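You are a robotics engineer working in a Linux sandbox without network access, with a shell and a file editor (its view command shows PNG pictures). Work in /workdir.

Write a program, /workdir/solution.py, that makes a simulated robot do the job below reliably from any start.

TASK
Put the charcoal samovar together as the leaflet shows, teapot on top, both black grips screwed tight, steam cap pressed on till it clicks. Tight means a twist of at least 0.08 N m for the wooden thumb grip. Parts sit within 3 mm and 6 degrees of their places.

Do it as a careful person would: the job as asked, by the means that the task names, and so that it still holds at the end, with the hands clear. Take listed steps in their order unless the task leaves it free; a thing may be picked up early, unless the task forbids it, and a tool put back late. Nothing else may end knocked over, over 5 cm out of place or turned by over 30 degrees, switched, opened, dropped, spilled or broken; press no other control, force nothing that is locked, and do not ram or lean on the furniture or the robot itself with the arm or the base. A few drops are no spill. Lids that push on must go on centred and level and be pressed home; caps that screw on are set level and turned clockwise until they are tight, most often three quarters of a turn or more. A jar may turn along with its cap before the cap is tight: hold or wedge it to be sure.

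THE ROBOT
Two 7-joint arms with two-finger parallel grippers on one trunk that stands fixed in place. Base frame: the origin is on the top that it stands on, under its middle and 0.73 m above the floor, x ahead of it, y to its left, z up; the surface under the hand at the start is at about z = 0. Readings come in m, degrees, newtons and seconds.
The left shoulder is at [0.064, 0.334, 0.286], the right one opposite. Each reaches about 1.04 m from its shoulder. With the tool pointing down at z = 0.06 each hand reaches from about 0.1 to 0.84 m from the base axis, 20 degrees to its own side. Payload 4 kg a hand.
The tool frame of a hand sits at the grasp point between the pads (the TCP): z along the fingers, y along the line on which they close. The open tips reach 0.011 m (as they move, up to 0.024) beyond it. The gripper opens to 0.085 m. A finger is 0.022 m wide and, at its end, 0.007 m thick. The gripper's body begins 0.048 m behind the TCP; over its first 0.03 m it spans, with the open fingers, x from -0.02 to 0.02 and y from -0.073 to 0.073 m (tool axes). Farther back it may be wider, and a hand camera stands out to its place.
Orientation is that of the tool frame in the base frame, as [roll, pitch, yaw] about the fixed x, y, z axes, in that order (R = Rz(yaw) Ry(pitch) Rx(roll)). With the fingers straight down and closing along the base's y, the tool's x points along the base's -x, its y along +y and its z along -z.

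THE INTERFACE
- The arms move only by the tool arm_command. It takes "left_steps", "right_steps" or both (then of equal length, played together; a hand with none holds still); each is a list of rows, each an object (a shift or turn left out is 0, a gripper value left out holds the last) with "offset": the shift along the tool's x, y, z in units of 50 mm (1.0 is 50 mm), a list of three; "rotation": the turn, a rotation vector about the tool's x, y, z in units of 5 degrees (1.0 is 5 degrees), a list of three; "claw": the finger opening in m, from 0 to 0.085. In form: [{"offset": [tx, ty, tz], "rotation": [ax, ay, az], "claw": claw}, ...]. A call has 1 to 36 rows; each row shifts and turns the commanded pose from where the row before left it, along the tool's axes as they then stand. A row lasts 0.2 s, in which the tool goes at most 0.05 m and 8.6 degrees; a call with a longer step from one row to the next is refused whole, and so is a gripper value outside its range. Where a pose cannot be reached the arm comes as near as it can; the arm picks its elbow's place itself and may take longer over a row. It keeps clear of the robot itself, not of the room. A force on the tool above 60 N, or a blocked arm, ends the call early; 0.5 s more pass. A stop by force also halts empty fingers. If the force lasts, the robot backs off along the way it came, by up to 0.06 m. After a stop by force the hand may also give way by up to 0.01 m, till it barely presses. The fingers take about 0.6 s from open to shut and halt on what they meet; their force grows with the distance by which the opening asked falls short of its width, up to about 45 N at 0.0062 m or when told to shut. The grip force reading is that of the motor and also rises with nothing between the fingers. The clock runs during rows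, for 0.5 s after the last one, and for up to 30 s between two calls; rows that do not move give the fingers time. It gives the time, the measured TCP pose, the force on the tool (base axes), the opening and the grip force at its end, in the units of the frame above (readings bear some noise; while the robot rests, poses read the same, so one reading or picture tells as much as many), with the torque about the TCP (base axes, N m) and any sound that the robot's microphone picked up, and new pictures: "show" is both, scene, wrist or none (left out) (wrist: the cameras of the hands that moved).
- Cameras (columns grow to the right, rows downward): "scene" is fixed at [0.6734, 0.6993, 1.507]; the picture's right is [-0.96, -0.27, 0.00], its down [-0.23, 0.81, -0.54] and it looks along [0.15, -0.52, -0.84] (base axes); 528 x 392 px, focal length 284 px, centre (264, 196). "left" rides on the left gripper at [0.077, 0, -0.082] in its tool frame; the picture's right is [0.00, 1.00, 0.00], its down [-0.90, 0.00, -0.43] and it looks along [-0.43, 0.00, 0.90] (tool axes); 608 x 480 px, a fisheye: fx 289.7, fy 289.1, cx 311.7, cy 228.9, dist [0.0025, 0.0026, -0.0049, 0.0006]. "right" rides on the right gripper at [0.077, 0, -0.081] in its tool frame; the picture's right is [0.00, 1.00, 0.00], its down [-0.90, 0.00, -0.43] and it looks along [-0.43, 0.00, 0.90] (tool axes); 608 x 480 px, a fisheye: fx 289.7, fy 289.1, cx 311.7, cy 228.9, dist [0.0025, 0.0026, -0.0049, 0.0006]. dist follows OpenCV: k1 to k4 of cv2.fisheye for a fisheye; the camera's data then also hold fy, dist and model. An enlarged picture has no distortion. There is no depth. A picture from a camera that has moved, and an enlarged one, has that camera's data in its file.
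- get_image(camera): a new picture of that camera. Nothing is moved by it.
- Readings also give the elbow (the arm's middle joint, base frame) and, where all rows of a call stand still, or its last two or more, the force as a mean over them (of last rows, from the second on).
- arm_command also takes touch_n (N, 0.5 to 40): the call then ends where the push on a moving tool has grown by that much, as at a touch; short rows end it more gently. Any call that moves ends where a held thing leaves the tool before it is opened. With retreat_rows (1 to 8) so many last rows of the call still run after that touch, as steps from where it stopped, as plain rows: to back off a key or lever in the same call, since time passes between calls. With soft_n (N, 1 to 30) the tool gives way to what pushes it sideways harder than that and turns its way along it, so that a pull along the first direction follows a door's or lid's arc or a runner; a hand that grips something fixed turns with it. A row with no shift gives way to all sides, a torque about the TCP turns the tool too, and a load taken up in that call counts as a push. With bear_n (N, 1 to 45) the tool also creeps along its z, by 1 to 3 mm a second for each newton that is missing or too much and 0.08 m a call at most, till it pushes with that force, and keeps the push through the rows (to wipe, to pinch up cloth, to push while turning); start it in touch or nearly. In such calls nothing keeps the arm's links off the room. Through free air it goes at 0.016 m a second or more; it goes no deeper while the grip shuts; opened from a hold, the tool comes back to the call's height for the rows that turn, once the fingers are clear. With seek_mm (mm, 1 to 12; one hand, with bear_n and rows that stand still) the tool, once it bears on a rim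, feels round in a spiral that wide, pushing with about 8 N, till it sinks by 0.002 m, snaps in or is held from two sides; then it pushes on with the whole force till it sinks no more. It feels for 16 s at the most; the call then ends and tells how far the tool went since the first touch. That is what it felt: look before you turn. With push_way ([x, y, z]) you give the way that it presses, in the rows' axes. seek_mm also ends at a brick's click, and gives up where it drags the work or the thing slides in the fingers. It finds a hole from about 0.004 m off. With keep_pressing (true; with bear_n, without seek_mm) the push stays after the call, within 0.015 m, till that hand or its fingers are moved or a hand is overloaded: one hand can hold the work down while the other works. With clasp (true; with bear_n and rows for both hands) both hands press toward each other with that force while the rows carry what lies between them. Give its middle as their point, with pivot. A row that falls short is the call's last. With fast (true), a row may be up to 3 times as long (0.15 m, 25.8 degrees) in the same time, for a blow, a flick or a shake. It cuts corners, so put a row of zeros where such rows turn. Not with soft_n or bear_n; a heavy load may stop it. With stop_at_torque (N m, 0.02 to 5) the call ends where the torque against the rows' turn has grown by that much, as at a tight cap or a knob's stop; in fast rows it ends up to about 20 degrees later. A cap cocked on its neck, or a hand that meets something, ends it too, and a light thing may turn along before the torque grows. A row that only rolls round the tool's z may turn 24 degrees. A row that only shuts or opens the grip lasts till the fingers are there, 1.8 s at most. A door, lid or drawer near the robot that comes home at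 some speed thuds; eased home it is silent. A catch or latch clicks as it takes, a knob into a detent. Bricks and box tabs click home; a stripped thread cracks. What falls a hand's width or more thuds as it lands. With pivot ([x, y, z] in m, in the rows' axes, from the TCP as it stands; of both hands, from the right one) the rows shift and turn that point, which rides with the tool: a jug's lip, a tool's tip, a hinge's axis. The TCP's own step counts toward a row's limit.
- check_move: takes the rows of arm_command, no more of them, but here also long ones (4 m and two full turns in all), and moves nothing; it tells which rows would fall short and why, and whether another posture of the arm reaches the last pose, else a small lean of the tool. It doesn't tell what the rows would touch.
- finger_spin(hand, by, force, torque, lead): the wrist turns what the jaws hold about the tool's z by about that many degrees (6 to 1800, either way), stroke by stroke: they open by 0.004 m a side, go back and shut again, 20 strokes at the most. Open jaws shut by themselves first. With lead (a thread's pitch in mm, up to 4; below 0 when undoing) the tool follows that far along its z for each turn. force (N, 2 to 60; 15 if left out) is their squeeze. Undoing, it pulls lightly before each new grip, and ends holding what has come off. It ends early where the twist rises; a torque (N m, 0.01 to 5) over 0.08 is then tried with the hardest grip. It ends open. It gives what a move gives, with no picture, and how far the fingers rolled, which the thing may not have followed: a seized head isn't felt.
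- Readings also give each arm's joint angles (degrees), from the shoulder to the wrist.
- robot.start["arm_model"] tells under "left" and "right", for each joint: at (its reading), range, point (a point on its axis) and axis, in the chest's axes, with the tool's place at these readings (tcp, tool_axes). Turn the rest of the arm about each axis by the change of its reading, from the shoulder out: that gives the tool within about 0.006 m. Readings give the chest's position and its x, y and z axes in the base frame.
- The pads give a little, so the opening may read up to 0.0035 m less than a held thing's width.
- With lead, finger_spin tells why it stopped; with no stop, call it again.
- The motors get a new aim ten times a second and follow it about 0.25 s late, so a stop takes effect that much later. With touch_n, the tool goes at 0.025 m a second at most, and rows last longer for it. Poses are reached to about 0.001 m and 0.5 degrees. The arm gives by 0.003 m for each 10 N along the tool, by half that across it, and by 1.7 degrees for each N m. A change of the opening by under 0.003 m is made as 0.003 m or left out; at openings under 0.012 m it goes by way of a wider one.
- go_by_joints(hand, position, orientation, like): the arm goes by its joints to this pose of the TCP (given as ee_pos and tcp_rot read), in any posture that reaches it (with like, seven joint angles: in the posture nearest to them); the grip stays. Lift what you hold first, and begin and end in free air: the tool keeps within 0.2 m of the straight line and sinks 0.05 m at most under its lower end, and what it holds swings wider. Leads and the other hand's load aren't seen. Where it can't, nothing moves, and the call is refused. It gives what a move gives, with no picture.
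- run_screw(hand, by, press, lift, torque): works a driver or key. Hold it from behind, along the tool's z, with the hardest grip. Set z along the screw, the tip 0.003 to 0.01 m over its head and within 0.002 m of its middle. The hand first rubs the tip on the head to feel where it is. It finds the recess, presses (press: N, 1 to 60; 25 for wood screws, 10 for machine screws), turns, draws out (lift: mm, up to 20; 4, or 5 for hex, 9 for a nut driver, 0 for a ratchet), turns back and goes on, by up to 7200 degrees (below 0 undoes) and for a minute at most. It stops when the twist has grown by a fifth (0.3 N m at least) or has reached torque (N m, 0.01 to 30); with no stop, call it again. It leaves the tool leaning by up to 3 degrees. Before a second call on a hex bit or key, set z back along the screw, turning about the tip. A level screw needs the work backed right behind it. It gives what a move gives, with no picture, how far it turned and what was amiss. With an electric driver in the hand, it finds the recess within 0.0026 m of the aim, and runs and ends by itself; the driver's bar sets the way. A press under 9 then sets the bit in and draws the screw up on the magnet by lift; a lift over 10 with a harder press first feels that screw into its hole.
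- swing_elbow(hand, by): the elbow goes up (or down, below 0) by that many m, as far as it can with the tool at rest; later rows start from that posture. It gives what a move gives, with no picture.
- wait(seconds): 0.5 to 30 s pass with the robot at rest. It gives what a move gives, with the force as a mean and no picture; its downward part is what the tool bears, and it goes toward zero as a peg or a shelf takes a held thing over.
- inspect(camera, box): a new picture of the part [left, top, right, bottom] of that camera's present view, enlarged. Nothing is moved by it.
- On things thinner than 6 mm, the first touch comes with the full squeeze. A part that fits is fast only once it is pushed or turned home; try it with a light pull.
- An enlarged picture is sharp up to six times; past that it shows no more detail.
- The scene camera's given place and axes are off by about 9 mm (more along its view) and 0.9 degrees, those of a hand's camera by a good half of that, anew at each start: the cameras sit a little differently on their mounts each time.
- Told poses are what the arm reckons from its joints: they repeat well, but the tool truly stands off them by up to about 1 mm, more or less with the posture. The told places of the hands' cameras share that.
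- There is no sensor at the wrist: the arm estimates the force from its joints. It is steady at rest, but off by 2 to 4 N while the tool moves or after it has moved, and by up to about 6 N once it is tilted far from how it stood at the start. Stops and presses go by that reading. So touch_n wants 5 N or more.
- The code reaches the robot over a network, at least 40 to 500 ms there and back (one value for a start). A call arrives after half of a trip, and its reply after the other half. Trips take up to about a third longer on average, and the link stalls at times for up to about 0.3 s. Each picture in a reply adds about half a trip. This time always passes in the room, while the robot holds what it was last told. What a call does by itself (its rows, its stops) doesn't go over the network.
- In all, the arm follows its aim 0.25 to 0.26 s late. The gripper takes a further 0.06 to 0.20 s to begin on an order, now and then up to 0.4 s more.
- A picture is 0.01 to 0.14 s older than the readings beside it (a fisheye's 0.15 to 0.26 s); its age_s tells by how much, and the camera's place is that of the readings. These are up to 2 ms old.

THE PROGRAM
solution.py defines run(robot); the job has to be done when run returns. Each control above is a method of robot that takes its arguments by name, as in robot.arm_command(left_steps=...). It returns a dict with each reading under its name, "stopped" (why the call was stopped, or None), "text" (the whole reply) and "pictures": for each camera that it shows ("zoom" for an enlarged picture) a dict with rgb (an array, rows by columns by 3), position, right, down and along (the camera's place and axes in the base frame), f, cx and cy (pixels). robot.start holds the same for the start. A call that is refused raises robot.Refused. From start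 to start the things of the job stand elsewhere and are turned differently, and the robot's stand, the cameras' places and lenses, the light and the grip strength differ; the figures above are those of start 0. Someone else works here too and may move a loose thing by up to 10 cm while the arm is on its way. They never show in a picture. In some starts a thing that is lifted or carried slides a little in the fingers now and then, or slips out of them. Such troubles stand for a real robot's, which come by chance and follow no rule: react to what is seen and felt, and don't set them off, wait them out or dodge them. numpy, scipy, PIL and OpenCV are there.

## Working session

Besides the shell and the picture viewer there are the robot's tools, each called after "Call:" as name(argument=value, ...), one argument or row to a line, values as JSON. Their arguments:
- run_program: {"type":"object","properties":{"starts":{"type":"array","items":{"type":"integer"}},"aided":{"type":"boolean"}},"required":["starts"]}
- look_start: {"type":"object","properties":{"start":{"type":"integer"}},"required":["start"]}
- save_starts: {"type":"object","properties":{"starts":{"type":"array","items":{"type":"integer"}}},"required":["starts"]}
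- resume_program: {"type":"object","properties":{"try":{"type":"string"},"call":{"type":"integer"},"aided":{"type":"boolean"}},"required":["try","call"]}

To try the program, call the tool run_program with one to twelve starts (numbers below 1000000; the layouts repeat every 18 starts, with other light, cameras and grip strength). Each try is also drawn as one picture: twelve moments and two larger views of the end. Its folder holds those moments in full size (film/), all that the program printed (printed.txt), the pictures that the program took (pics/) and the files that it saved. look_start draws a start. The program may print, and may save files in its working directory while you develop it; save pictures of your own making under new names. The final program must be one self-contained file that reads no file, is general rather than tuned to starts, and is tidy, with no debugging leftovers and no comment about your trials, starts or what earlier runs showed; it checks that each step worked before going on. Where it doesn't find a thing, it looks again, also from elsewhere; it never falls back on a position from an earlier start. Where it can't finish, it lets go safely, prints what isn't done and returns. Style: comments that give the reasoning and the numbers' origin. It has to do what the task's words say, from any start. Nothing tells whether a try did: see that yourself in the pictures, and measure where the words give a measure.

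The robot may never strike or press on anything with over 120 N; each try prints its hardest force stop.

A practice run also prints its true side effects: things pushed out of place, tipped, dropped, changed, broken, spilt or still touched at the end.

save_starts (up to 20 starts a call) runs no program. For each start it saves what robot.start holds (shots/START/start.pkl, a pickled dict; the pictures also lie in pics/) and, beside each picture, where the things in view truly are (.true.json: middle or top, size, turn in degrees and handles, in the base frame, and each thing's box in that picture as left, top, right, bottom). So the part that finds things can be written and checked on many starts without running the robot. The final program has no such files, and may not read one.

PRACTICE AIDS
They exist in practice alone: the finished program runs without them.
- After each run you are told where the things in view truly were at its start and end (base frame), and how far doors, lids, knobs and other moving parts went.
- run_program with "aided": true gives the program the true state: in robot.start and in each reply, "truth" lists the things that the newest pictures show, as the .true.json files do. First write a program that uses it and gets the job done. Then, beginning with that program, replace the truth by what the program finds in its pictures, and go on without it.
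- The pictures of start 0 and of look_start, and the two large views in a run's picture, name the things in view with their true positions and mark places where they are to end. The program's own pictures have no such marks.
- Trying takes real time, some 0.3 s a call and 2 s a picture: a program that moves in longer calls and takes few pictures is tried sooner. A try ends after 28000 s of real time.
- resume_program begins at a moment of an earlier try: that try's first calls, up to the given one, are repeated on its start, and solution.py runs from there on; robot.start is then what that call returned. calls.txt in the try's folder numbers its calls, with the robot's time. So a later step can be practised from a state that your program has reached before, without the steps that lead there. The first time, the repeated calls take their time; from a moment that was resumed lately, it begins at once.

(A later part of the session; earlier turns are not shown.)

```bash
cd /workdir && cat dev/src/40_fit.py dev/src/45_search.py dev/src/47_rough.py dev/src/50_arm.py
```

```text
# ---------------------------------------------------------------- pictures, and fitting shapes to them

class View:
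    """A whole (fisheye) or an enlarged (pinhole) picture. told is the camera's told pose, fix its mount's error."""

    def __init__(self, picture, fix=np.eye(4)):
        axes = np.column_stack([picture["right"], picture["down"], picture["along"]])
        self.told = frame(Rotation.from_matrix(axes).as_matrix(), picture["position"])
        self.camera = self.told @ fix
        self.rgb, self.f, self.dist = picture["rgb"], picture["f"], picture.get("dist")
        self.scale = np.array([self.f, picture.get("fy", self.f)])
        self.centre = np.array([picture["cx"], picture["cy"]]) - 0.5
        self.free = np.zeros(self.rgb.shape[:2], np.uint8)
        self.free[4:-4, 4:-4] = 1
        if self.dist is not None:  # the fisheye's image ends about 62 degrees off its axis
            self.free &= cv2.circle(0 * self.free, self.centre.astype(int), int(60 * DEG * self.f), 1, -1)
        self.blockers = []  # shapes that may hide what is looked for, each with its pose as seen from the camera
        self.maps = {}
        # The root lifts the faint edges of black parts to a par with those of bright ones.
        tone = cv2.GaussianBlur(np.sqrt(self.rgb.astype(np.float32) + 8) * 16, (0, 0), 1.0)
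        self.slopes = [cv2.Sobel(tone, cv2.CV_32F, *order, scale=1 / 8) for order in ((1, 0), (0, 1))]
        self.grain = max(0.35, float(np.quantile(np.linalg.norm(self.slopes[0][::3, ::3], axis=2), 0.3)))

    def pixels(self, points):
        """Columns and rows of points that are given in the camera's axes."""
        if self.dist is None:
            return self.centre + self.scale * points[..., :2] / np.maximum(points[..., 2:], 1e-3)
        aside = np.hypot(points[..., :1], points[..., 1:2]) + 1e-9
        angle = np.minimum(np.arctan2(aside, points[..., 2:]), np.pi / 2)
        return self.centre + self.scale * points[..., :2] * (angle * np.polyval([*self.dist[::-1], 1], angle ** 2) / aside)

    def project(self, points):
        return self.pixels(carry(inverse(self.camera), points))

    def sees(self, pixels):
        return sample(self.free, pixels, cv2.INTER_NEAREST) > 0

    def outline(self, shape, pose, spacing=5):
        """A shape's edges (pose in the camera's axes) that the picture can show: points, pixels, outward normals."""
        step = spacing * max(pose[2, 3], 0.05) / self.f
        point, tangent, normal, outer = shape.edges(inverse(pose)[:3, 3], step)
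        pixel, ahead, beside = (self.pixels(carry(pose, point + 1e-4 * d)) for d in (0, tangent, normal))
        across = unit(ahead - pixel) @ [[0, -1], [1, 0]]
        across *= np.where(((beside - pixel) * across).sum(1) < 0, -1, 1)[:, None]
        # Edges that run toward the camera are drawn short; they count by their length in the picture.
        length = np.minimum(np.linalg.norm(ahead - pixel, axis=1) * step / 1e-4 / spacing, 1.5)
        # Edges that fall on top of each other count once.
        cells = np.unique((pixel / spacing).round() @ [1, 4096], return_inverse=True)[1]
        length *= np.minimum(1.6 / np.bincount(cells, length + 1e-9), 1)[cells]
        keep = self.sees(pixel)
        for other, its_pose in self.blockers:
            into = inverse(its_pose)
            keep[keep] = other.hits(into[:3, 3], carry(into @ pose, point[keep])).min((1, 2), initial=9) > 0.995
        return point[keep], pixel[keep], across[keep], length[keep], outer[keep]

    def crossings(self, pixel, across, reach):
        """How surely a sharp edge crosses each normal (0 to 1), and at which offset, in steps of one pixel."""
        steps = np.arange(-reach - 3, reach + 4, dtype=float)
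        along = across @ [[0, 1], [-1, 0]]
        line = pixel[:, None] + steps[:, None] * across[:, None]
        sx, sy = (sum(sample(s, line + k * along[:, None]) for k in (-1.5, 0, 1.5)) / 3 for s in self.slopes)
        rise = np.linalg.norm(sx * across[:, None, :1] + sy * across[:, None, 1:], axis=2)
        skew = np.linalg.norm(sx * along[:, None, :1] + sy * along[:, None, 1:], axis=2)[:, 3:-3]
        mid, left, right = rise[:, 3:-3], rise[:, 2:-4], rise[:, 4:-2]
        # Shadows and reflections are soft: only what stands out from the slope 3 px to the side counts.
        sharp = np.maximum(mid - np.minimum(rise[:, :-6], rise[:, 6:]) / 2 - (rise[:, :-6] + rise[:, 6:]) / 4, 0)
        sure = sharp ** 2 / (sharp ** 2 + (2.5 * self.grain) ** 2) / (1 + (skew / (0.35 * mid + 1e-6)) ** 4)
        peak = (mid >= left) & (mid > right) & self.sees(line[:, 3:-3])
        offset = steps[3:-3] + np.clip((right - left) / (2 * (2 * mid - left - right) + 1e-6), -0.5, 0.5)
        return sure * peak, offset


def sample(image, pixels, how=cv2.INTER_LINEAR):
    where = np.clip(pixels, -99, 9999).astype(np.float32)
    if where.size == 0:
        return np.zeros(where.shape[:-1] + image.shape[2:], image.dtype)
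    grid = where.reshape(-1, where.shape[-2], 2)
    return cv2.remap(image, grid, None, how).reshape(where.shape[:-1] + image.shape[2:])


def solve(shape, views, place, spread, widths, x=None, spacing=5):
    """Finds the numbers x for which the shape, at place(x, view) in each camera's axes, lies on the pictures' edges.

    spread is how far each number is expected to be from zero. Each round pairs the model's edges with those in the
    picture within about one of widths (px). Also returns the share and the length (px) of the edges that were met.
    """
    spread = np.asarray(spread, float)
    x = np.zeros(len(spread)) if x is None else np.array(x, float)
    loose = np.flatnonzero(spread)
    for width in widths:
        normal, pull = np.diag(spread[loose] ** -2.0), -x[loose] / spread[loose] ** 2
        met = total = 0.0
        for view in views:
            pose = place(x, view)
            point, pixel, across, length, _ = view.outline(shape, pose, spacing)
            if not len(point):
                continue
            sure, offset = view.crossings(pixel, across, int(2.5 * width + 1))
            near = sure * np.exp(-0.5 * (offset / width) ** 2)
            met += length @ (sure * np.exp(-0.5 * offset ** 2)).max(1)
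            total += length.sum()
            if width < 2:
                near = near * (near == near.max(1, keepdims=True))
            weight = near.sum(1)
            miss = (near * offset).sum(1) / (weight + 1e-9)
            # Neighbouring points share their errors, so each is taken as good to no better than 1 px.
            weight = length * weight / (weight + 0.3) / max(1.0, width / 2) ** 2
            moved = [view.pixels(carry(place(x + 1e-5 * np.eye(len(x))[i], view), point)) for i in loose]
            slope = (((np.array(moved) - pixel) * across).sum(2) / 1e-5).T
            normal += slope.T @ (slope * weight[:, None])
            pull += slope.T @ (weight * miss)
        x[loose] += np.linalg.solve(normal, pull)
    return x, met / max(total, 1.0), met * spacing


COARSE = (8, 8, 6, 6, 4, 4, 3, 2)
FINE = (3, 2, 1.5, 1.2, 1, 1)


class Match(namedtuple("Match", "pose share length")):
    @property
    def merit(self):
        """The evidence for a fit: the length of the edges met, less half the length of those missed."""
        return self.length * (1.5 - 0.5 / max(self.share, 0.01))

    @property
    def worth(self):
        """A fit that may tilt always does a little better than a flat one, so it has to do clearly better."""
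        return self.merit * (1 if is_flat(self.pose) else 0.88)

    @property
    def sure(self):
        """The right shape meets 0.6 to 0.95 of its edges; a wrong one, under 0.55 or only a short stretch."""
        return self.share > 0.55 and self.merit > 150


def fit(shape, views, pose, spread, widths=COARSE + FINE, pivot=None, x=None, spacing=5):
    """Refines a pose. spread is along and about the pivot's axes, by default the shape's own, at its middle."""
    pivot = pose @ shift(shape.middle[2] * Z) if pivot is None else pivot
    before, after = {view: inverse(view.camera) @ pivot for view in views}, inverse(pivot) @ pose
    x, share, length = solve(shape, views, lambda x, view: before[view] @ nudge(x) @ after, spread, widths, x, spacing)
    return Match(pivot @ nudge(x) @ after, share, length)



def covered(view, clouds, margin):
    """The part of a picture that convex clouds of points (camera's axes) cover, widened by margin (px)."""
    mask = np.zeros_like(view.free)
    for points in clouds:
        points = points[points[:, 2] > 0.015]
        if len(points) > 2:
            cv2.fillConvexPoly(mask, cv2.convexHull(view.pixels(points).round().astype(np.int32)), 1)
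    return cv2.dilate(mask, np.ones((2 * margin + 1,) * 2, np.uint8)) > 0


def hide_hand(view, opening):
    """Marks the part of a picture that the camera's own hand covers."""
    to_camera = inverse(view.camera) @ view.told @ inverse(MOUNT)
    view.free[covered(view, [carry(to_camera, bar_points(bar, 15)) for bar in hand_bars(opening)],
                      int(0.004 * view.f) + 1)] = 0


def edge_maps(view, cell):
    """For each of twelve directions, how clearly a sharp edge with that normal passes each cell of the picture."""
    sx, sy = view.slopes
    xx, xy, yy = (cv2.GaussianBlur((a * b).sum(2), (0, 0), 1.0) for a, b in ((sx, sx), (sx, sy), (sy, sy)))
    size = np.sqrt((sx * sx + sy * sy).sum(2))
    sharp = np.maximum(size - cv2.GaussianBlur(size, (0, 0), 3.0), 0)
    sure = sharp ** 2 / (sharp ** 2 + (2 * view.grain) ** 2) * view.free
    spin = np.hypot(xx - yy, 2 * xy) + 1e-6
    maps = []
    for k in range(12):
        alike = ((xx - yy) * np.cos(k * np.pi / 6) + 2 * xy * np.sin(k * np.pi / 6)) / spin
        wide = cv2.dilate(sure * np.maximum(alike, 0) ** 4, np.ones((cell, cell), np.uint8))
        maps.append(cv2.GaussianBlur(wide, (0, 0), 0.6 * cell)[::cell, ::cell])
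    maps = np.array(maps, np.float32)
    # Texture answers in all directions; taking off the mean keeps it from passing for an outline.
    return maps - 0.5 * maps.mean(0)


def search(shape, view, poses, reach, blur, keep):
    """Slides each pose up to reach across the picture, in steps of about blur (both m); returns the best ones."""
    to_camera = inverse(view.camera)
    scale = view.f / (to_camera @ poses[0])[2, 3]
    cell = max(2, round(blur * scale))
    n = max(1, round(reach * scale / cell))
    if cell not in view.maps:
        view.maps[cell] = edge_maps(view, cell)
    maps = np.pad(view.maps[cell], ((0, 0), (n, n + 1), (n, n + 1)))
    windows = np.lib.stride_tricks.sliding_window_view(maps, (2 * n + 1, 2 * n + 1), (1, 2))
    found = []
    for pose in poses:
        seen = to_camera @ pose
        _, pixel, across, length, outer = view.outline(shape, seen, 2.5 * cell)
        if len(pixel) < 6:
            continue
        column, row = (pixel / cell).round().astype(int).T
        bins = (np.arctan2(across[:, 1], across[:, 0]) / np.pi * 12).round().astype(int) % 12
        weight = length * (1 + outer)
        score = np.tensordot(weight, windows[bins, row, column], 1) / weight.sum() ** 0.75
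        r, c = np.unravel_index(score.argmax(), score.shape)
        slide = np.array([c - n, r - n, 0]) * cell * seen[2, 3] / view.f
        # Sliding changes the side from which the thing is seen, so it is turned along with the line of sight.
        spin = swing(seen[:3, 3], seen[:3, 3] + slide)[:3, :3]
        found.append((score.max(), view.camera @ frame(spin @ seen[:3, :3], seen[:3, 3] + slide)))
    return [pose for _, pose in sorted(found, key=lambda f: -f[0])[:keep]]


def directions(count):
    """Unit vectors spread evenly over the sphere, from straight up to straight down."""
    z, t = np.linspace(1, -1, count), np.arange(count) * np.pi * (3 - np.sqrt(5))
    return np.column_stack([np.sqrt(1 - z * z) * np.cos(t), np.sqrt(1 - z * z) * np.sin(t), z])



def log_colours(rgb, blur):
    return np.log(cv2.GaussianBlur(rgb.astype(np.float32), (0, 0), blur) + 8)


def paleness(view):
    """High for board and paper, middling for wood, low for brass, in light or shadow. Print is closed over first."""
    closed = cv2.morphologyEx(view.rgb, cv2.MORPH_CLOSE, cv2.getStructuringElement(cv2.MORPH_ELLIPSE, (19, 19)))
    return log_colours(closed, 1.5) @ np.float32([-0.85, 0, 1])


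def scan(views, images, inner, outer, poses):
    """For each pose, by how much the images are higher at its inner points than at the outer ones paired with them."""
    score = 0.0
    for view, image in zip(views, images):
        a, b = (view.project(carry(poses, points)) for points in (inner, outer))
        # Capping each pair keeps a few strong contrasts from outvoting the rest of the outline.
        score = score + (np.clip(sample(image, a) - sample(image, b), -0.1, 0.2) * view.sees(a) * view.sees(b)).mean(1)
    return score


def border(corners, width):
    """Pairs of points along a rectangle's sides, width inside and width outside of it."""
    ahead = np.roll(corners, -1, 0) - corners
    inward = np.repeat(unit(np.roll(ahead, -1, 0)), 8, 0)
    line = (corners[:, None] + np.linspace(0.08, 0.92, 8)[:, None] * ahead[:, None]).reshape(-1, 3)
    return line + width * inward, line - width * inward


def table_poses(yaws, height=0.0):
    """A coarse grid of poses over the part of the table that the arms can reach."""
    grid = np.stack(np.meshgrid(np.arange(0.1, 0.9, 0.02), np.arange(-0.8, 0.8, 0.02), [height]), -1).reshape(-1, 3)
    return (shift(grid)[:, None] @ standing((0, 0, 0), np.array(yaws) * DEG)).reshape(-1, 4, 4)


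def roughly(views, pairs, poses):
    """That one of the poses which suits the pictures best, refined by ever smaller random steps."""
    images, random = [paleness(view) for view in views], np.random.default_rng(0)
    batches = np.array_split(poses, len(poses) // 4000 + 1)
    pose = poses[np.concatenate([scan(views, images, *pairs(0.025), batch) for batch in batches]).argmax()]
    for width in (0.02, 0.016, 0.012, 0.01):
        poses = pose @ standing(random.normal(0, 0.6 * width, (600, 3)) * (1, 1, 0), random.normal(0, 2 * width, 600))
        pose = poses[scan(views, images, *pairs(width), poses).argmax()]
    return pose


CELL = 2 * MM


def blobs(colours, shown):
    """Spots that stand out from their surroundings in a map of the ground: their contrast and cell, the best first."""
    # Shadows darken the ground but hardly change its hue, so brightness counts for less.
    colours = colours @ np.float32([[0.12, 0.7, 0.4], [0.12, 0, -0.8], [0.12, -0.7, 0.4]])

    def mean(size):
        weight = cv2.GaussianBlur(shown.astype(np.float32), (0, 0), size)[..., None]
        return cv2.GaussianBlur(colours * shown[..., None], (0, 0), size) / np.where(weight > 0.6, weight, np.nan)

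    found = []
    for radius in (4, 6, 9, 14, 22, 36):
        middle, around = mean(0.5 * radius), np.pad(mean(0.25 * radius), ((64, 64), (64, 64), (0, 0)), constant_values=np.nan)
        steps = 64 + (1.7 * radius * level(np.arange(12) * 30 * DEG)[:, :2]).round().astype(int)
        contrast = np.array([np.linalg.norm(middle - around[r:r + len(shown), c:c + shown.shape[1]], axis=2)
                             for r, c in steps])
        # An edge or a stripe looks the same both ways along itself; a spot differs along every line through it.
        score = np.nan_to_num(np.fmin.reduce(np.fmin(contrast[:6], contrast[6:]) + np.fmax(contrast[:6], contrast[6:]))) / 2
        score[np.isnan(contrast).sum(0) > 5] = 0
        peaks = (score == cv2.dilate(score, np.ones((2 * radius + 1,) * 2, np.uint8))) & (score > 0.05)
        found += [(score[tuple(cell)], cell) for cell in np.argwhere(peaks)]
    return sorted(found, key=lambda blob: -blob[0])


# ---------------------------------------------------------------- one arm

UPPER_ARM, FOREARM, WRIST = 0.4209, 0.3144, 0.3096  # from the joints' places in robot.start["arm_model"]


def lean_of(tools):
    return angle_between(tools[..., :3, 2], -Z)


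def lean_and_yaw(poses):
    """Splits tool poses into the swing from straight down (a rotation vector) and the heading of x before it."""
    x, z = poses[..., :3, 0], poses[..., :3, 2]
    return (unit(np.cross(-Z, z)) * angle_between(-Z, z)[..., None],
            heading(x + x[..., 2:] / (1.0001 - z[..., 2:]) * (z - Z)))


def tool_pose(position, yaw, lean=np.zeros(3)):
    return shift(position) @ turn(lean) @ standing((0, 0, 0), yaw + np.pi) @ DOWN


class Arm:
    def __init__(self, robot, side):
        self.robot, self.side = robot, side
        start = robot.start
        chest = frame(np.transpose(start["chest axes"]), start["chest position"])
        self.shoulder = carry(chest, start["arm_model"][side]["point"][1])
        self.lens = start["pictures"][side]
        self.fix = np.eye(4)  # the camera's true place in its told axes
        self.load = self.held = None  # the part in the fingers, and its pose in the tool's axes
        self.clicked = False
        # Home lies beside the work and above the leaflet, with every joint far from its end.
        outward = np.sign(self.shoulder[1]) * 25 * DEG
        self.home = tool_pose(self.shoulder + 0.42 * level(outward) + 0.085 * Z, outward)
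        self.note(start)

    def note(self, reply):
        """Takes in a reply. Returns whether it ended at the touch or the twist that was asked for."""
        self.reply, self.opening = reply, reply[self.side + "_opening"]
        axes = Rotation.from_euler("xyz", reply[self.side + "_tcp_rot"], degrees=True).as_matrix()
        self.pose = frame(axes, reply[self.side + "_ee_pos"])
        self.clicked |= any(sound in str(reply.get("heard")) for sound in ("snap", "click"))
        if reply["stopped"] and "asked" not in reply["stopped"]:
            raise Trouble(f"the {self.side} arm was stopped ({reply['stopped']})")
        return bool(reply["stopped"])

    def forearm(self, poses):
        """With the elbow up: the wrist's place as seen from the shoulder, and the direction from the elbow to it."""
        wrist = poses[..., :3, 3] - WRIST * poses[..., :3, 2] - self.shoulder
        span = np.linalg.norm(wrist, axis=-1, keepdims=True)
        pitch = np.arcsin(wrist[..., 2:] / span) - np.arccos(
            np.clip((span ** 2 + FOREARM ** 2 - UPPER_ARM ** 2) / (2 * span * FOREARM), -1, 1))
        return wrist, np.cos(pitch) * level(heading(wrist)) + np.sin(pitch) * Z

    def posture(self, poses):
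        """The span from shoulder to wrist, the wrist's bearing and bend, and the tool's roll."""
        wrist, along = self.forearm(poses)
        return (np.linalg.norm(wrist, axis=-1), heading(wrist), angle_between(along, poses[..., :3, 2]),
                wrap(lean_and_yaw(poses)[1] - heading(wrist)))

    def forearm_points(self, poses):
        """Points along the forearm's lower half. It is 45 mm in radius; 15 more allow for the elbow's own choice."""
        wrist, along = self.forearm(poses)
        side = unit(np.cross(Z, wrist))
        grid = [(-back, 0.06 * np.cos(t), 0.06 * np.sin(t)) for back in np.arange(-0.03, FOREARM, 0.04)
                for t in np.linspace(0, np.pi, 5)]
        return (self.shoulder + wrist)[..., None, :] + grid @ np.stack([along, side, np.cross(side, along)], -2)

    def bulk(self, poses):
        """Points on the hand, its load and the forearm, for each of the tool's poses."""
        points = hand_points(self.opening, 14)
        if self.load:
            points = np.concatenate([points, carry(self.held, self.load.shape.cloud)])
        return np.concatenate([carry(poses, points), self.forearm_points(poses)], -2)

    def strain(self, poses):
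        """How near tool poses come to the joints' ends: 0 at ease, about 1 at a limit, infinite beyond it."""
        span, _, bend, roll = self.posture(poses)
        # The elbow's range gives spans of 0.25 to 0.735 m; the wrist bends by 117 and rolls by 175 degrees.
        room = np.array([(span - 0.26) / 0.05, (0.725 - span) / 0.04, (115 * DEG - bend) / (12 * DEG),
                         (165 * DEG - np.abs(roll)) / (80 * DEG)])
        return np.where((room > 0).all(0), (np.maximum(1 - room, 0) ** 2).sum(0), np.inf)

    def rows(self, poses):
        steps = inverse(np.array([self.pose, *poses[:-1]])) @ poses
        return [{"offset": list(offset / 0.05), "rotation": list(vector / (5 * DEG))}
                for offset, vector in zip(steps[:, :3, 3], rotation_vector(steps))]

    def command(self, rows, **options):
        return self.note(self.robot.arm_command(**{self.side + "_steps": rows}, **options))

    def can_follow(self, poses):
        return "fall short" not in self.robot.check_move(**{self.side + "_steps": self.rows(poses)})["text"]

    def curve(self, goal, count, first=np.zeros(3), second=np.zeros(3)):
        """Poses from here to goal along a cubic curve, whose two control points are pulled off the straight line."""
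        u = np.linspace(0, 1, count)[:, None]
        ends = np.array([self.pose, goal])
        (here, there), (leans, yaws), (_, bearings, _, rolls) = ends[:, :3, 3], lean_and_yaw(ends), self.posture(ends)
        position = here + u * (there - here) + 3 * u * (1 - u) * ((1 - u) * first + u * second)
        # Going by the wrist's roll, not by the shorter way round, keeps the last joint off its end.
        sweep = wrap(yaws[1] - yaws[0])
        if abs(sweep) > 20 * DEG:
            sweep = rolls[1] - rolls[0] + wrap(bearings[1] - bearings[0])
        return tool_pose(position, yaws[0] + u[:, 0] * sweep, leans[0] + u * (leans[1] - leans[0]))

    def follow(self, path, pace=0.04, **options):
        """Runs along a dense path, at most pace (m) and 7.5 degrees to a row. Returns whether a touch ended it."""
        steps = inverse(path[:-1]) @ path[1:]
        effort = np.cumsum([0, *np.maximum(np.linalg.norm(steps[:, :3, 3], axis=1) / pace,
                                           np.linalg.norm(rotation_vector(steps), axis=1) / (7.5 * DEG))])
        ends = np.linspace(0, effort[-1], int(effort[-1] / 31) + 2)
        for begin, end in zip(ends, ends[1:]):
            # Two slower rows ease each end of a call, and two that stand still let the arm settle.
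            count = int(end - begin) + 3
            speed = np.minimum(np.minimum(np.arange(1, count + 1), np.arange(count, 0, -1)), 3)
            marks = np.searchsorted(effort, begin + (end - begin) * np.cumsum(speed) / speed.sum() - 1e-9)
            if self.command(self.rows(path[marks]) + [{}] * 2, **options):
                return True
        return False

    def slide(self, goal, pace=0.02, **options):
        """Goes straight to goal."""
        return self.follow(self.curve(goal, 1000), pace, **options)

    def sink(self, tool, high, low, pace, force):
        """Goes to high over tool and on down to low, or to a touch. It is one call, as each adds 0.3 mm of error."""
        path = np.concatenate([self.curve(raised(tool, high), 200), raised(tool, np.linspace(high, low, 800))])
        # A push that grows slowly may pass unfelt, but the arm yields to it and stays short of its aim.
        return self.follow(path, pace, touch_n=force) or self.pose[2, 3] > path[-1, 2, 3] + 2.5 * MM

    def roll(self, angle):
        """Rolls about the tool's z, at most 22 degrees to a row."""
        count = int(abs(angle) / (22 * DEG)) + 1
        self.command([{"rotation": [0, 0, angle / count / (5 * DEG)]}] * count + [{}])

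    def fingers(self, opening):
        self.command([{"claw": float(min(opening, OPEN))}])

    def unwind(self):
        """Goes home by the joints, into the posture with the elbow up and the wrist's roll in mid range."""
        angles = Rotation.from_matrix(self.home[:3, :3]).as_euler("xyz", degrees=True)
        self.note(self.robot.go_by_joints(hand=self.side, position=list(self.home[:3, 3]), orientation=list(angles),
                                          like=[-25, 15, 0, 80, 0, 85, 0]))

    def view(self, picture):
        view = View(picture, self.fix)
        hide_hand(view, self.opening)
        # The camera's told place is steadier than the tool's reading.
        self.pose = view.told @ inverse(MOUNT)
        return view

    def glance(self):
        return self.view(self.robot.get_image(camera=self.side)["pictures"][self.side])

    def look(self, point, radius):
        """An enlarged picture of the ball of that radius round point."""
        x, y, z = carry(inverse(self.pose @ MOUNT @ self.fix), point)
        # The fisheye maps angles off its axis evenly to pixels; a box under 102 px would show no more detail.
        middle = [self.lens["cx"], self.lens["cy"]] + self.lens["f"] * np.arctan2(np.hypot(x, y), z) * unit([x, y])
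        half = np.clip(1.08 * self.lens["f"] * np.arctan2(radius, np.linalg.norm([x, y, z])), 51, 220)
        middle = np.clip(middle, half, np.array(self.lens["rgb"].shape[1::-1]) - half)
        box = [int(v) for v in (*(middle - half), *(middle + half))]
        picture = self.robot.inspect(camera=self.side, box=box)["pictures"]["zoom"]
        # A very wide box, once straightened, shows less in its middle than the whole picture does.
        return self.view(picture) if picture["f"] > self.lens["f"] else self.glance()
```

```bash
cd /workdir && cat dev/src/60_scene.py dev/src/65_eyes.py dev/src/67_find.py
```

```text
# ---------------------------------------------------------------- the table, and ways across it

class Scene:
    """What is known to stand where, and how an arm gets about among it."""

    def __init__(self, robot):
        self.robot, self.random = robot, np.random.default_rng(0)
        self.arms = [Arm(robot, "left"), Arm(robot, "right")]
        self.body, self.parts = samovar_set()
        self.key, self.cover, *self.grips, self.cap = self.parts[:5]
        self.pot = self.parts[7]
        self.board, self.peg, self.leaflet = furnishings()
        # The robot's own feet: one under each shoulder, and its mast at the origin.
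        self.posts = [Thing("post", Shape([rod((0, 0, 0), (0, 0, 340), 52)]), shift(place * (1, 1, 0)))
                      for place in (np.zeros(3), *(arm.shoulder for arm in self.arms))]

    def things(self, *but):
        """All that stands somewhere known, apart from the board."""
        loads = [arm.load for arm in self.arms]
        return [thing for thing in (self.body, *self.parts, self.peg, self.leaflet, *self.posts)
                if thing.pose is not None and thing not in (*but, *loads)]

    def move(self, thing, pose):
        """Notes a new pose of a thing, and takes what is mounted on it along."""
        for part in self.parts:
            if part.mounted and part.host is thing:
                self.move(part, pose @ inverse(thing.pose) @ part.pose)
        thing.pose = pose

    def with_fittings(self, thing):
        """A thing and the parts that are mounted on it, as one."""
        members = [thing]
        for part in self.parts:  # hosts come before what they carry
            if part.mounted and part.host in members:
                members.append(part)
        edged, tubes = ([(profile, inverse(thing.pose) @ member.pose @ pose) for member in members
                         for profile, pose in getattr(member.shape, kind)] for kind in ("edged", "tubes"))
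        whole = Thing(thing.name, Shape(edged, tubes, blunt=thing.shape.blunt / DEG), thing.pose)
        whole.members = members
        return whole

    def gap(self, points, things):
        """The least distance of each group of points (last two axes) from the things, up to FAR."""
        flat = points.reshape(-1, 3)
        gap, low, high = np.full(len(flat), FAR), flat.min(0), flat.max(0)
        for thing in things:
            if np.linalg.norm(thing.middle - np.clip(thing.middle, low, high)) < thing.shape.radius + FAR:
                gap = np.minimum(gap, thing.shape.distance(carry(inverse(thing.pose), flat)))
        return gap.reshape(points.shape[:-1]).min(-1)

    def ground(self, points, margin=2 * MM):
        """The height of the table or the board under points; the board counts as margin wider."""
        if self.leaflet.pose is None:  # until the tallest thing has been found, it may stand anywhere
            return np.full(points.shape[:-1], self.leaflet.shape.high[2])
        return BOARD_TOP * (np.abs(carry(inverse(self.board.pose), points)[..., :2]) < BOARD_HALF + margin).all(-1)

    def height(self, points):
        """The least height of each group of points over the ground."""
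        return (points[..., 2] - self.ground(points)).min(-1)

    def route(self, arm, goal):
        """Clear curves to goal, as the pulls on their control points, the shortest first."""
        random = np.random.default_rng(0)
        across = (goal[:3, 3] - arm.pose[:3, 3]) * (1, 1, 0) / 3
        choices = []
        for size in np.linspace(0, 1, 160):
            # Most curves rise first and come down last; some also bow sideways, round what is too tall to cross.
            bow = size * random.normal(0, 0.14, 3) * (1, 1, 0)
            pulls = [bow + size * (random.normal(0, 0.04, 3) + random.uniform(0, 0.45) * Z)
                     + random.uniform(0, min(1, 4 * size)) * sign * across for sign in (-1, 1)]
            path = arm.curve(goal, 40, *pulls)
            run = np.cumsum([0, *np.linalg.norm(np.diff(path[:, :3, 3], axis=0), axis=1)])
            strain = arm.strain(path[2:])
            if np.isfinite(strain).all():
                choices.append((run[-1] + 0.05 * strain.mean(), pulls, path, run))
        for _, pulls, path, run in sorted(choices, key=lambda choice: choice[0]):
            points = arm.bulk(path)
            gap = np.minimum(self.gap(points, self.things()), self.height(points))
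            # A way keeps 25 mm off everything, except where its ends are nearer than that.
            needed = np.minimum(np.minimum(gap[0] + 0.25 * run, gap[-1] + 0.25 * (run[-1] - run)) - 2 * MM, 25 * MM)
            if (gap >= needed).all():
                yield pulls

    def travel(self, arm, goal, onward=()):
        """Takes the hand to goal by a clear way, if it can go on from there through the poses onward."""
        for pulls in itertools.islice(self.route(arm, goal), 4):
            if arm.can_follow(np.array([*arm.curve(goal, 21, *pulls)[1:], *onward])):
                arm.follow(arm.curve(goal, 1500, *pulls))
                return True
        return False

    def step_back(self):
        """Takes both hands from their start, level and over everything, to near home, and sets the joints in order."""
        for arm in self.arms:
            arm.follow(arm.curve(frame(arm.pose[:3, :3], arm.home[:3, 3] * (1, 0.8, 1)), 500))
            arm.unwind()

    def go_home(self, arm):
        if not self.travel(arm, arm.home):
            raise Trouble(f"the {arm.side} arm finds no way home")

    def reach(self, arm, goal, onward=()):
        """Travels with the other arm out of the way. If no way leads there, it tries again from home, unwound."""
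        for other in self.arms:
            if other is not arm and np.linalg.norm(other.pose[:3, 3] - other.home[:3, 3]) > 0.03:
                self.go_home(other)
        if self.travel(arm, goal, onward):
            return True
        self.go_home(arm)
        if not arm.load:
            arm.unwind()
        return self.travel(arm, goal, onward)

    def vantage(self, point, distance, radius=0.02, arms=None, unlike=()):
        """Takes a camera to where it sees a ball round point from about that distance; returns its arm.

        It looks as nearly straight down as is easy, and at least 25 degrees otherwise than the views in unlike.
        """
        random, count, choices = self.random, 1500, []
        for arm in arms or self.arms:
            slant = random.uniform(0, 50 * DEG, count)
            back = np.sin(slant)[:, None] * level(random.uniform(0, 2 * np.pi, count)) + np.outer(np.cos(slant), Z)
            eyes = point + back * distance * random.uniform(0.9, 1.3, (count, 1))
            lean = random.normal(0, 12 * DEG, (count, 3)) * (1, 1, 0) + 0.5 * np.cross(-Z, -back)
            tools = tool_pose(eyes, heading(point - arm.shoulder) + random.uniform(-2.4, 2.4, count), lean)
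            tools = tools @ shift(-MOUNT[:3, 3])
            # The picture is free from about 20 degrees outward of the fingers' line to 30 inward, where they show.
            x, y, z = np.einsum("nij,ni->jn", tools[:, :3, :3], -back)
            spare = np.minimum(25 * DEG - np.abs(np.arctan2(x, z) + 5 * DEG), 40 * DEG - np.abs(np.arctan2(y, z)))
            good = (spare > min(radius / distance, 18 * DEG)) & (self.height(carry(tools, [0.03 * Z])) > 0.015)
            for view in unlike:
                good &= angle_between(back, view.camera[:3, 3] - point) > 25 * DEG
            tools, eyes = tools[good], eyes[good]
            cost = (arm.strain(tools) + (slant[good] / (35 * DEG)) ** 2 + (lean_of(tools) / (50 * DEG)) ** 2
                    + 4 * np.linalg.norm(eyes - point, axis=1) + 1.5 * apart(tools[:, :3, 3], arm.pose[:3, 3])
                    + 0.2 * np.linalg.norm(rotation_vector(inverse(arm.pose) @ tools), axis=1))
            choices += [(c, arm, tool, eye) for c, tool, eye in zip(cost, tools, eyes) if np.isfinite(c)]
        others = [thing for thing in self.things() if np.linalg.norm(thing.middle - point) > 0.01]
        choices = sorted(choices, key=lambda choice: choice[0])[:150]
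        for k, (cost, arm, tool, eye) in enumerate(choices):
            sight = self.gap(np.linspace(point + 0.04 * unit(eye - point), eye, 25), others)
            choices[k] = (cost + 60 * max(min(radius, FAR) - sight, 0), arm, tool)
        clear = ((arm, tool) for _, arm, tool in sorted(choices, key=lambda choice: choice[0])
                 if self.gap(arm.bulk(tool), self.things()) > 20 * MM)
        for arm, tool in itertools.islice(clear, 6):
            if self.reach(arm, tool):
                return arm
        raise Trouble("no place to look from is within reach")


# ---------------------------------------------------------------- keeping track of things by sight

THERE = 0.35  # a thing meets 0.5 to 0.9 of its edges where it is expected, and under 0.15 when it is gone


def spread(across, up, tilt, spin):
    """How far a thing may be off: in mm across and along its axis, in degrees of tilt and about its axis."""
    return np.array([across * MM, across * MM, up * MM, tilt * DEG, tilt * DEG, spin * DEG])


class Eyes(Scene):
    def aim(self, views, thing, pose):
        """Tells the views which things stand in the way of one that is looked for at pose."""
        middle = carry(pose, thing.shape.middle)
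        placed = [(other, other.pose) for other in self.things(*thing.members)]
        placed += [(arm.load, arm.pose @ arm.held) for arm in self.arms if arm.load not in (None, thing)]
        for view in views:
            eye, view.blockers = view.camera[:3, 3], []
            for other, at in placed:
                centre = carry(at, other.shape.middle)
                closest = eye + np.clip((centre - eye) @ (middle - eye) / np.sum((middle - eye) ** 2), 0, 1) * (middle - eye)
                if len(other.shape.bands) and np.linalg.norm(centre - closest) < other.shape.radius + thing.shape.radius:
                    view.blockers.append((other.shape, inverse(view.camera) @ at))

    def refit(self, thing, views, pose, allowed, reach=0.0, pivot=None):
        """Fits a thing near pose. With reach, its place in the last view is first searched for that far around."""
        self.aim(views, thing, pose)
        pivot = pose @ shift(thing.shape.middle[2] * Z) if pivot is None else pivot
        starts = [np.zeros(6)]
        for guess in search(thing.shape, views[-1], [pose], reach, 0.6 * MM, 1) if reach else ():
            moved = (carry(guess, thing.shape.middle) - carry(pose, thing.shape.middle)) @ pivot[:3, :3]
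            starts.append(np.r_[moved, 0, 0, 0])
        return max((fit(thing.shape, views, pose, allowed, COARSE + FINE, pivot, x) for x in starts),
                   key=lambda match: match.share)

    def spun(self, thing, views, pose, most=180):
        """The pose turned about its axis, by up to most degrees, to where the thing's details fit best."""
        core, details = thing.shape.split()
        self.aim(views, thing, pose)
        for view in views:
            view.blockers.append((core, inverse(view.camera) @ pose))
        # Steps of 2 degrees bring a detail 55 mm off the axis to within 1 mm of its place.
        guesses = pose @ standing((0, 0, 0), np.arange(-most, most, 2) * DEG)
        turns = [heading((inverse(pose) @ guess)[:3, 0])
                 for guess in search(details, views[-1], guesses, 1.2 * MM, 1.2 * MM, 12)]
        matches = [fit(details, views, pose @ turn(Z * angle), spread(0.5, 0.5, 0, 3), (4, 3, 2, 1.5, 1)) for angle in turns]
        self.aim(views, thing, pose)
        best = max(matches, key=lambda match: match.merit, default=Match(pose, 0, 0))
        return pose @ turn(Z * heading((inverse(pose) @ best.pose)[:3, 0]))

    def calibrate(self, arm):
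        """Measures how the arm's camera sits on its mount, from four views of the open body. Returns these."""
        body, views, seen = self.body, [], []
        top = carry(body.pose, 0.18 * Z)
        outward = heading(top - arm.shoulder)
        # Rolling the hand shows the mount's sideways error and tilt; shifting it shows the error in its roll.
        for roll, beside in ((-100, 0.04), (-10, -0.05), (10, 0.05), (100, -0.04)):
            yaw = outward + roll * DEG
            position = top + 0.12 * Z + beside * level(yaw + np.pi / 2)
            position -= max(0, apart(position, arm.shoulder) - 0.6) * level(outward)
            if self.reach(arm, tool_pose(position, yaw)):
                view = arm.look(top - 0.02 * Z, 0.125)
                match = self.refit(body, [view], body.pose, spread(15, 15, 1.5, 3), 30 * MM)
                if match.share > 0.5:
                    views.append(view)
                    seen.append(inverse(view.camera) @ match.pose)
        if len(views) < 3:
            raise Trouble(f"the {arm.side} camera does not make out the body")

        def place(x, view):
            return inverse(view.told @ nudge(x[6:])) @ body.pose @ nudge(x[:6])

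        marks = np.array([(0, 0, 200), (0, 70, 165), (70, -40, 165), (-70, -40, 165)]) * MM
        allowed = np.r_[spread(20, 0, 0, 5), spread(8, 12, 1, 1)]
        x = allowed * least_squares(lambda u: np.r_[u, np.ravel([
            carry(place(allowed * u, view), marks) - carry(pose, marks) for view, pose in zip(views, seen)]) / (0.3 * MM)],
            np.zeros(12)).x
        x, share, _ = solve(body.shape, views, place, allowed, FINE, x)
        if share < 0.5:
            raise Trouble(f"the {arm.side} camera's views of the body do not agree")
        arm.fix, body.pose = nudge(x[6:]), body.pose @ nudge(x[:6])
        return views

    def check_standing(self, thing, views, reach, alone=False):
        """Looks for a thing that stands flat at a known height. If it is still there, its pose is brought up to date."""
        whole, pose = thing if alone else self.with_fittings(thing), thing.pose
        if thing is not self.body and not thing.round:  # it may have turned on its seat
            pose = self.spun(whole, views, pose, 24)
        match = self.refit(whole, views, pose, spread(2, 0, 0, 0 if thing.round else 2), reach)
        if match.share > THERE:
            self.move(thing, match.pose)
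        return match.share > THERE

    def check_body(self, arm):
        """Measures the body from where the hand is, which cancels the error of the arm's reckoning around there."""
        view = arm.look(carry(self.body.pose, 0.16 * Z), 0.135)
        return self.check_standing(self.body, [view], 10 * MM), view

    def check_load(self, arm):
        """Measures how the part lies in the fingers: the pads fix it along y, but it may slide and tip between them."""
        part = arm.load
        view = arm.look(carry(arm.pose @ arm.held, part.shape.middle), part.shape.radius + 12 * MM)
        pose, pivot = arm.pose @ arm.held, arm.pose @ shift((tip_reach(arm.opening) - 5 * MM) * Z)
        allowed = np.r_[np.array([2, 0.5, 1]) * MM, np.array([0.3, 3, 0.5]) * DEG]
        match = self.refit(part, [view], pose, allowed, 5 * MM, pivot)
        if match.share < 0.6:
            tipped = pivot @ turn(np.outer(np.arange(-48, 49, 6) * DEG, Y)) @ inverse(pivot) @ pose
            for guess in search(part.shape, view, tipped, 12 * MM, 1 * MM, 5):
                # The search cannot tell depth, so the part is put back between the pads before it is fitted.
                guess = shift(pivot[:3, 1] * (pivot[:3, 1] @ (pose - guess)[:3, 3])) @ guess
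                other = fit(part.shape, [view], guess, allowed * (2, 1, 4, 1, 2, 1), COARSE + FINE, pivot)
                if other.share > match.share + 0.05:
                    match = other
        if match.share < THERE:
            raise Trouble("it is not seen in the fingers")
        arm.held = inverse(arm.pose) @ match.pose


# ---------------------------------------------------------------- finding things

# The ground on which parts are looked for, in the board's axes, at about the height of a part's middle.
FIELD = np.stack(np.meshgrid(np.arange(-0.56, 0.56, CELL), np.arange(-0.27, 0.27, CELL), [0.022]), -1)[:, :, 0]


class Finder(Eyes):
    def __init__(self, robot):
        super().__init__(robot)
        self.glances = [(arm, arm.view(arm.lens)) for arm in self.arms]

    def get_bearings(self):
        """Finds the body, measures both cameras' mounts on it, then finds the board and the leaflet."""
        self.glances += [(arm, arm.glance()) for arm in self.arms]
        self.find_body([view for _, view in self.glances])
        close = []
        for arm in self.arms:
            close += [(arm, view) for view in self.calibrate(arm)]
            self.glances.append((arm, arm.glance()))
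        for arm, view in self.glances + close:
            view.camera = view.told @ arm.fix
        # Only the tap tells the body's front from its back, and any one view may hide it.
        body, views = self.body, [view for _, view in close]
        body.pose = max(body.pose @ spins(2), key=lambda pose: fit(body.shape, views, pose, spread(1, 1, 0, 1), FINE).merit)
        views = [view for _, view in self.glances]
        poses = table_poses(range(0, 180, 5))
        bears_body = (np.abs(carry(inverse(poses), [self.body.pose[:3, 3]])[:, 0, :2]) < BOARD_HALF).all(1)
        self.find_flat(self.board, BOARD_CORNERS, poses[bears_body], views)
        # The leaflet stands to be read: behind one of the board's edges, and facing the board.
        poses = table_poses(range(0, 360, 6))
        ahead, foot = (np.abs(carry(inverse(self.board.pose) @ poses, [(0, -d, 0)])[:, 0, :2]) for d in (0.25, 0))
        self.find_flat(self.leaflet, LEAFLET_CORNERS, poses[(ahead < BOARD_HALF).all(1) & (foot > BOARD_HALF).any(1)], views)

    def find_body(self, views):
        """The body is the one tall brass thing: all pictures are less pale just inside its wall than just outside."""
        shape = self.body.shape if self.body.pose is None else self.with_fittings(self.body).shape
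        poses, ring = table_poses([0], BOARD_TOP), level(np.arange(12) * 30 * DEG)

        def wall(width):
            return [np.concatenate([r * ring + h * Z for h in (0.09, 0.15)]) for r in (0.08 + width, 0.071 - width)]

        for attempt in range(6):
            pose = roughly(views, wall, poses)
            arm = self.vantage(carry(pose, 0.15 * Z), 0.26, 0.12)
            view = arm.look(carry(pose, 0.15 * Z), 0.16)
            match = max((fit(shape, [view], guess, spread(15, 10, 1, 5))
                         for guess in search(shape, view, pose @ spins(36), 0.06, 2.5 * MM, 8)),
                        key=lambda match: match.merit)
            if match.share > 0.5:
                self.move(self.body, upright(match.pose, BOARD_TOP))
                return
            views = [*views, arm.glance()]
            if attempt % 2:  # each place gets two looks
                poses = poses[apart(poses[:, :3, 3], pose[:3, 3]) > 0.06]
        raise Trouble("the body is not found")

    def keep_track_of_body(self):
        """Looks at the body from above, and finds it anew if it has been moved. Returns the arm that looked."""
        for _ in range(3):
            arm = self.vantage(carry(self.body.pose, 0.16 * Z), 0.28, 0.12)
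            seen, view = self.check_body(arm)
            if seen:
                return arm, view
            self.find_body([arm.glance()])
        raise Trouble("the body is not where it seems to be")

    def find_flat(self, thing, corners, poses, views):
        """Finds the board or the leaflet, and looks at it from elsewhere until another look changes nothing."""
        last, near = np.full(3, np.inf), []
        for _ in range(8):
            pose = roughly(views, lambda width: border(corners * MM, width), poses)
            match = fit(thing.shape, views, pose, spread(10, 0, 0, 2), COARSE + FINE, pose)
            middle = carry(match.pose, thing.shape.middle)
            if apart(middle, last) < 0.03:
                # Whole pictures meet 0.3 to 0.7 of the outline at the right place, and about 0.1 at a wrong one.
                if match.share > 0.2:
                    thing.pose = match.pose
                    return
                poses = poses[apart(carry(poses, [thing.shape.middle])[:, 0], middle) > 0.05]
            last, near = middle, [self.vantage(middle, 0.42, 0.15, unlike=near).glance()]
            views += near
        raise Trouble(f"the {thing.name} is not found")

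    def proposals(self, view):
        """Which cells of the field a whole picture shows well, and the spots there that nothing known explains."""
        to_camera, ground = inverse(view.camera), carry(self.board.pose, FIELD)
        known = covered(view, [carry(to_camera @ thing.pose, cloud) for thing in self.things()
                               for cloud in thing.shape.clouds], 2)
        pixels = view.project(ground)
        shown = sample(view.free * ~known, pixels, cv2.INTER_NEAREST) > 0
        # A spot near the picture's border or the fingers is left for a view that shows the whole of it.
        whole = sample(cv2.erode(view.free, np.ones((51, 51), np.uint8)), pixels, cv2.INTER_NEAREST) > 0
        near = shown & whole & (angle_between(view.camera[:3, 3] - ground, Z) < 40 * DEG)
        return near, [(contrast, ground[tuple(cell)])
                      for contrast, cell in blobs(sample(log_colours(view.rgb, 0.7), pixels), shown) if near[tuple(cell)]]

    def find(self, wanted, around=None):
        """Looks over the table, from around outward, until the wanted things have been found."""
        ground = carry(self.board.pose, FIELD)
        beyond = np.linalg.norm(np.maximum(np.abs(FIELD[..., :2]) - BOARD_HALF, 0), axis=2)
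        likely = np.exp(-beyond / 0.04) * (1 if around is None else np.exp(-apart(ground, around) / 0.1))
        for faintest, distance in ((0.2, 0.33), (0.12, 0.27), (0.07, 0.3)):
            unseen = likely.copy()
            for _ in range(10):
                if all(thing.pose is not None for thing in wanted):
                    return
                taken = self.gap(ground[::4, ::4, None] + np.outer([0, 0.06, 0.12], Z), self.things()) < 0.02
                unseen *= ~np.kron(taken, np.ones((4, 4), bool))[:len(unseen)]
                worth = cv2.GaussianBlur(unseen, (0, 0), 0.07 / CELL) * (unseen > 0) * self.random.uniform(0.9, 1, unseen.shape)
                point = ground[np.unravel_index(worth.argmax(), worth.shape)]
                unseen[apart(ground, point) < 0.04] = 0
                arm = self.vantage(point, distance, 0.1)
                view, tried = arm.glance(), []
                near, spots = self.proposals(view)
                unseen[near] = 0
                while any(thing.pose is None for thing in wanted):
                    spots = [spot for spot in spots if spot[0] > faintest and all(apart(spot[1], p) > 0.02 for p in tried)]
                    if not spots or len(tried) > 11:
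                        break
                    tried.append(spots[0][1])
                    if self.identify(arm, tried[-1]):
                        spots = self.proposals(view)[1]

    def identify(self, arm, point):
        """Looks closely at a spot, for the two large parts first. Returns whether a missing thing was found there."""
        for large, radius in ((True, 0.13), (False, 0.07)):
            missing = [thing for thing in (*self.parts, self.peg) if thing.pose is None and thing.large == large]
            if missing:
                view = arm.look(point, radius)
                match, thing = max(((self.recognise(thing, view, point), thing) for thing in missing),
                                   key=lambda pair: pair[0].merit * pair[0].sure)
                if match.sure:
                    thing.pose = match.pose
                    return True
        return False

    def recognise(self, thing, view, point):
        """The best fit of a thing that rests on the ground and covers point: standing, upside down, or anyhow."""
        shape, eye = thing.shape, view.camera[:3, 3]
        scale = view.f / np.linalg.norm(point - eye)
        blur = np.clip(shape.radius / 18, 1 * MM, 3 * MM)
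        widths = np.geomspace(max(0.1 * shape.radius * scale, 4), 1.5, 7)
        if thing.large:
            groups = [([Z], 36, 3), (directions(80)[1:6], 12, 3)]  # these can only be picked up when nearly upright
        else:
            groups = [([Z], 36, 3), ([-Z], 12, 1), (directions(200 if thing.round else 110)[1:-1], 10, 14)]
        self.aim([view], thing, shift(point - shape.middle))
        finalists = [Match(shift(point), 0, 0)]
        for axes, count, keep in groups:
            turns = spins(1) if thing.round else spins(count)[:count // len(thing.turns)]
            ways = (np.array([swing(Z, axis) for axis in axes])[:, None] @ turns).reshape(-1, 4, 4)
            found = search(shape, view, shift(point) @ ways @ shift(-shape.middle), 0.8 * shape.radius + 6 * MM, blur, keep)
            if len(axes) == 1:
                found = [frame((swing(pose[:3, 2], axes[0]) @ pose)[:3, :3], pose[:3, 3]) for pose in found]
            rough = [self.rest_fit(thing, view, there, widths, 9) for pose in found for there in self.settled(thing, pose, eye)]
            rough = [match for match in rough if self.covers(thing, view, match.pose, point)]
            if rough:
                pose = max(rough, key=lambda match: match.merit).pose
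                match = self.rest_fit(thing, view, pose, FINE)
                if thing.large and match.share > 0.4:
                    match = self.rest_fit(thing, view, self.spun(thing, [view], match.pose), FINE)
                finalists.append(match)
        return max(finalists, key=lambda match: match.worth)

    def examine(self, arm, part):
        """Looks at a loose part from where the hand is, and brings its pose up to date or forgets it."""
        view = arm.look(part.middle, part.shape.radius + 20 * MM)
        anew = self.recognise(part, view, part.middle)
        same = self.rest_fit(part, view, part.pose)
        match = anew if anew.sure and anew.worth > 1.03 * same.worth else same
        if match.share < 0.45:
            part.forget()
            raise Trouble("it is no longer where it was")
        part.pose = nearest(match.pose @ (spins(360) if part.round else part.turns), part.pose)

    def settled(self, thing, pose, eye):
        """The pose slid along the line of sight until the thing rests on the board, or on the table beside it."""
        ray = carry(pose, thing.shape.middle) - eye
        for height in (BOARD_TOP, 0):
            there = shift(ray * (height - carry(pose, thing.shape.cloud)[:, 2].min()) / ray[2]) @ pose
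            borne = self.ground(carry(there, thing.shape.middle), 4 * MM) > 0
            points = carry(there, thing.shape.cloud)
            if borne if height else (points[:, 2] - self.ground(points, -4 * MM)).min() > -4 * MM:
                yield there

    def rest_fit(self, thing, view, pose, widths=COARSE + FINE, spacing=5):
        """Fits a thing that rests on the ground: one that stands flat has a known height and no tilt."""
        allowed = spread(4, 0.3, 0, 0 if thing.round else 8) if is_flat(pose) else spread(4, 2, 8, 8)
        match = fit(thing.shape, [view], pose, allowed, widths, shift(carry(pose, thing.shape.middle[2] * Z)), spacing=spacing)
        # Resting on the ground tells its distance better than its size in the picture does.
        for there in self.settled(thing, match.pose, view.camera[:3, 3]):
            if alike(there, match.pose, 5 * MM, 1 * DEG):
                return match._replace(pose=there)
        return match

    def covers(self, thing, view, pose, point):
        """Whether the thing has room at pose, most of it would be in the picture, and in front of point or near it."""
        if self.gap(carry(pose, thing.shape.cloud), self.things(thing)) < -6 * MM:
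            return False
        pixels = view.project(carry(pose, thing.shape.cloud))
        beside = -cv2.pointPolygonTest(cv2.convexHull(pixels.astype(np.float32)), view.project(point), True)
        return view.sees(pixels).mean() > 0.6 and beside < 8 * MM * view.f / np.linalg.norm(point - view.camera[:3, 3])
```

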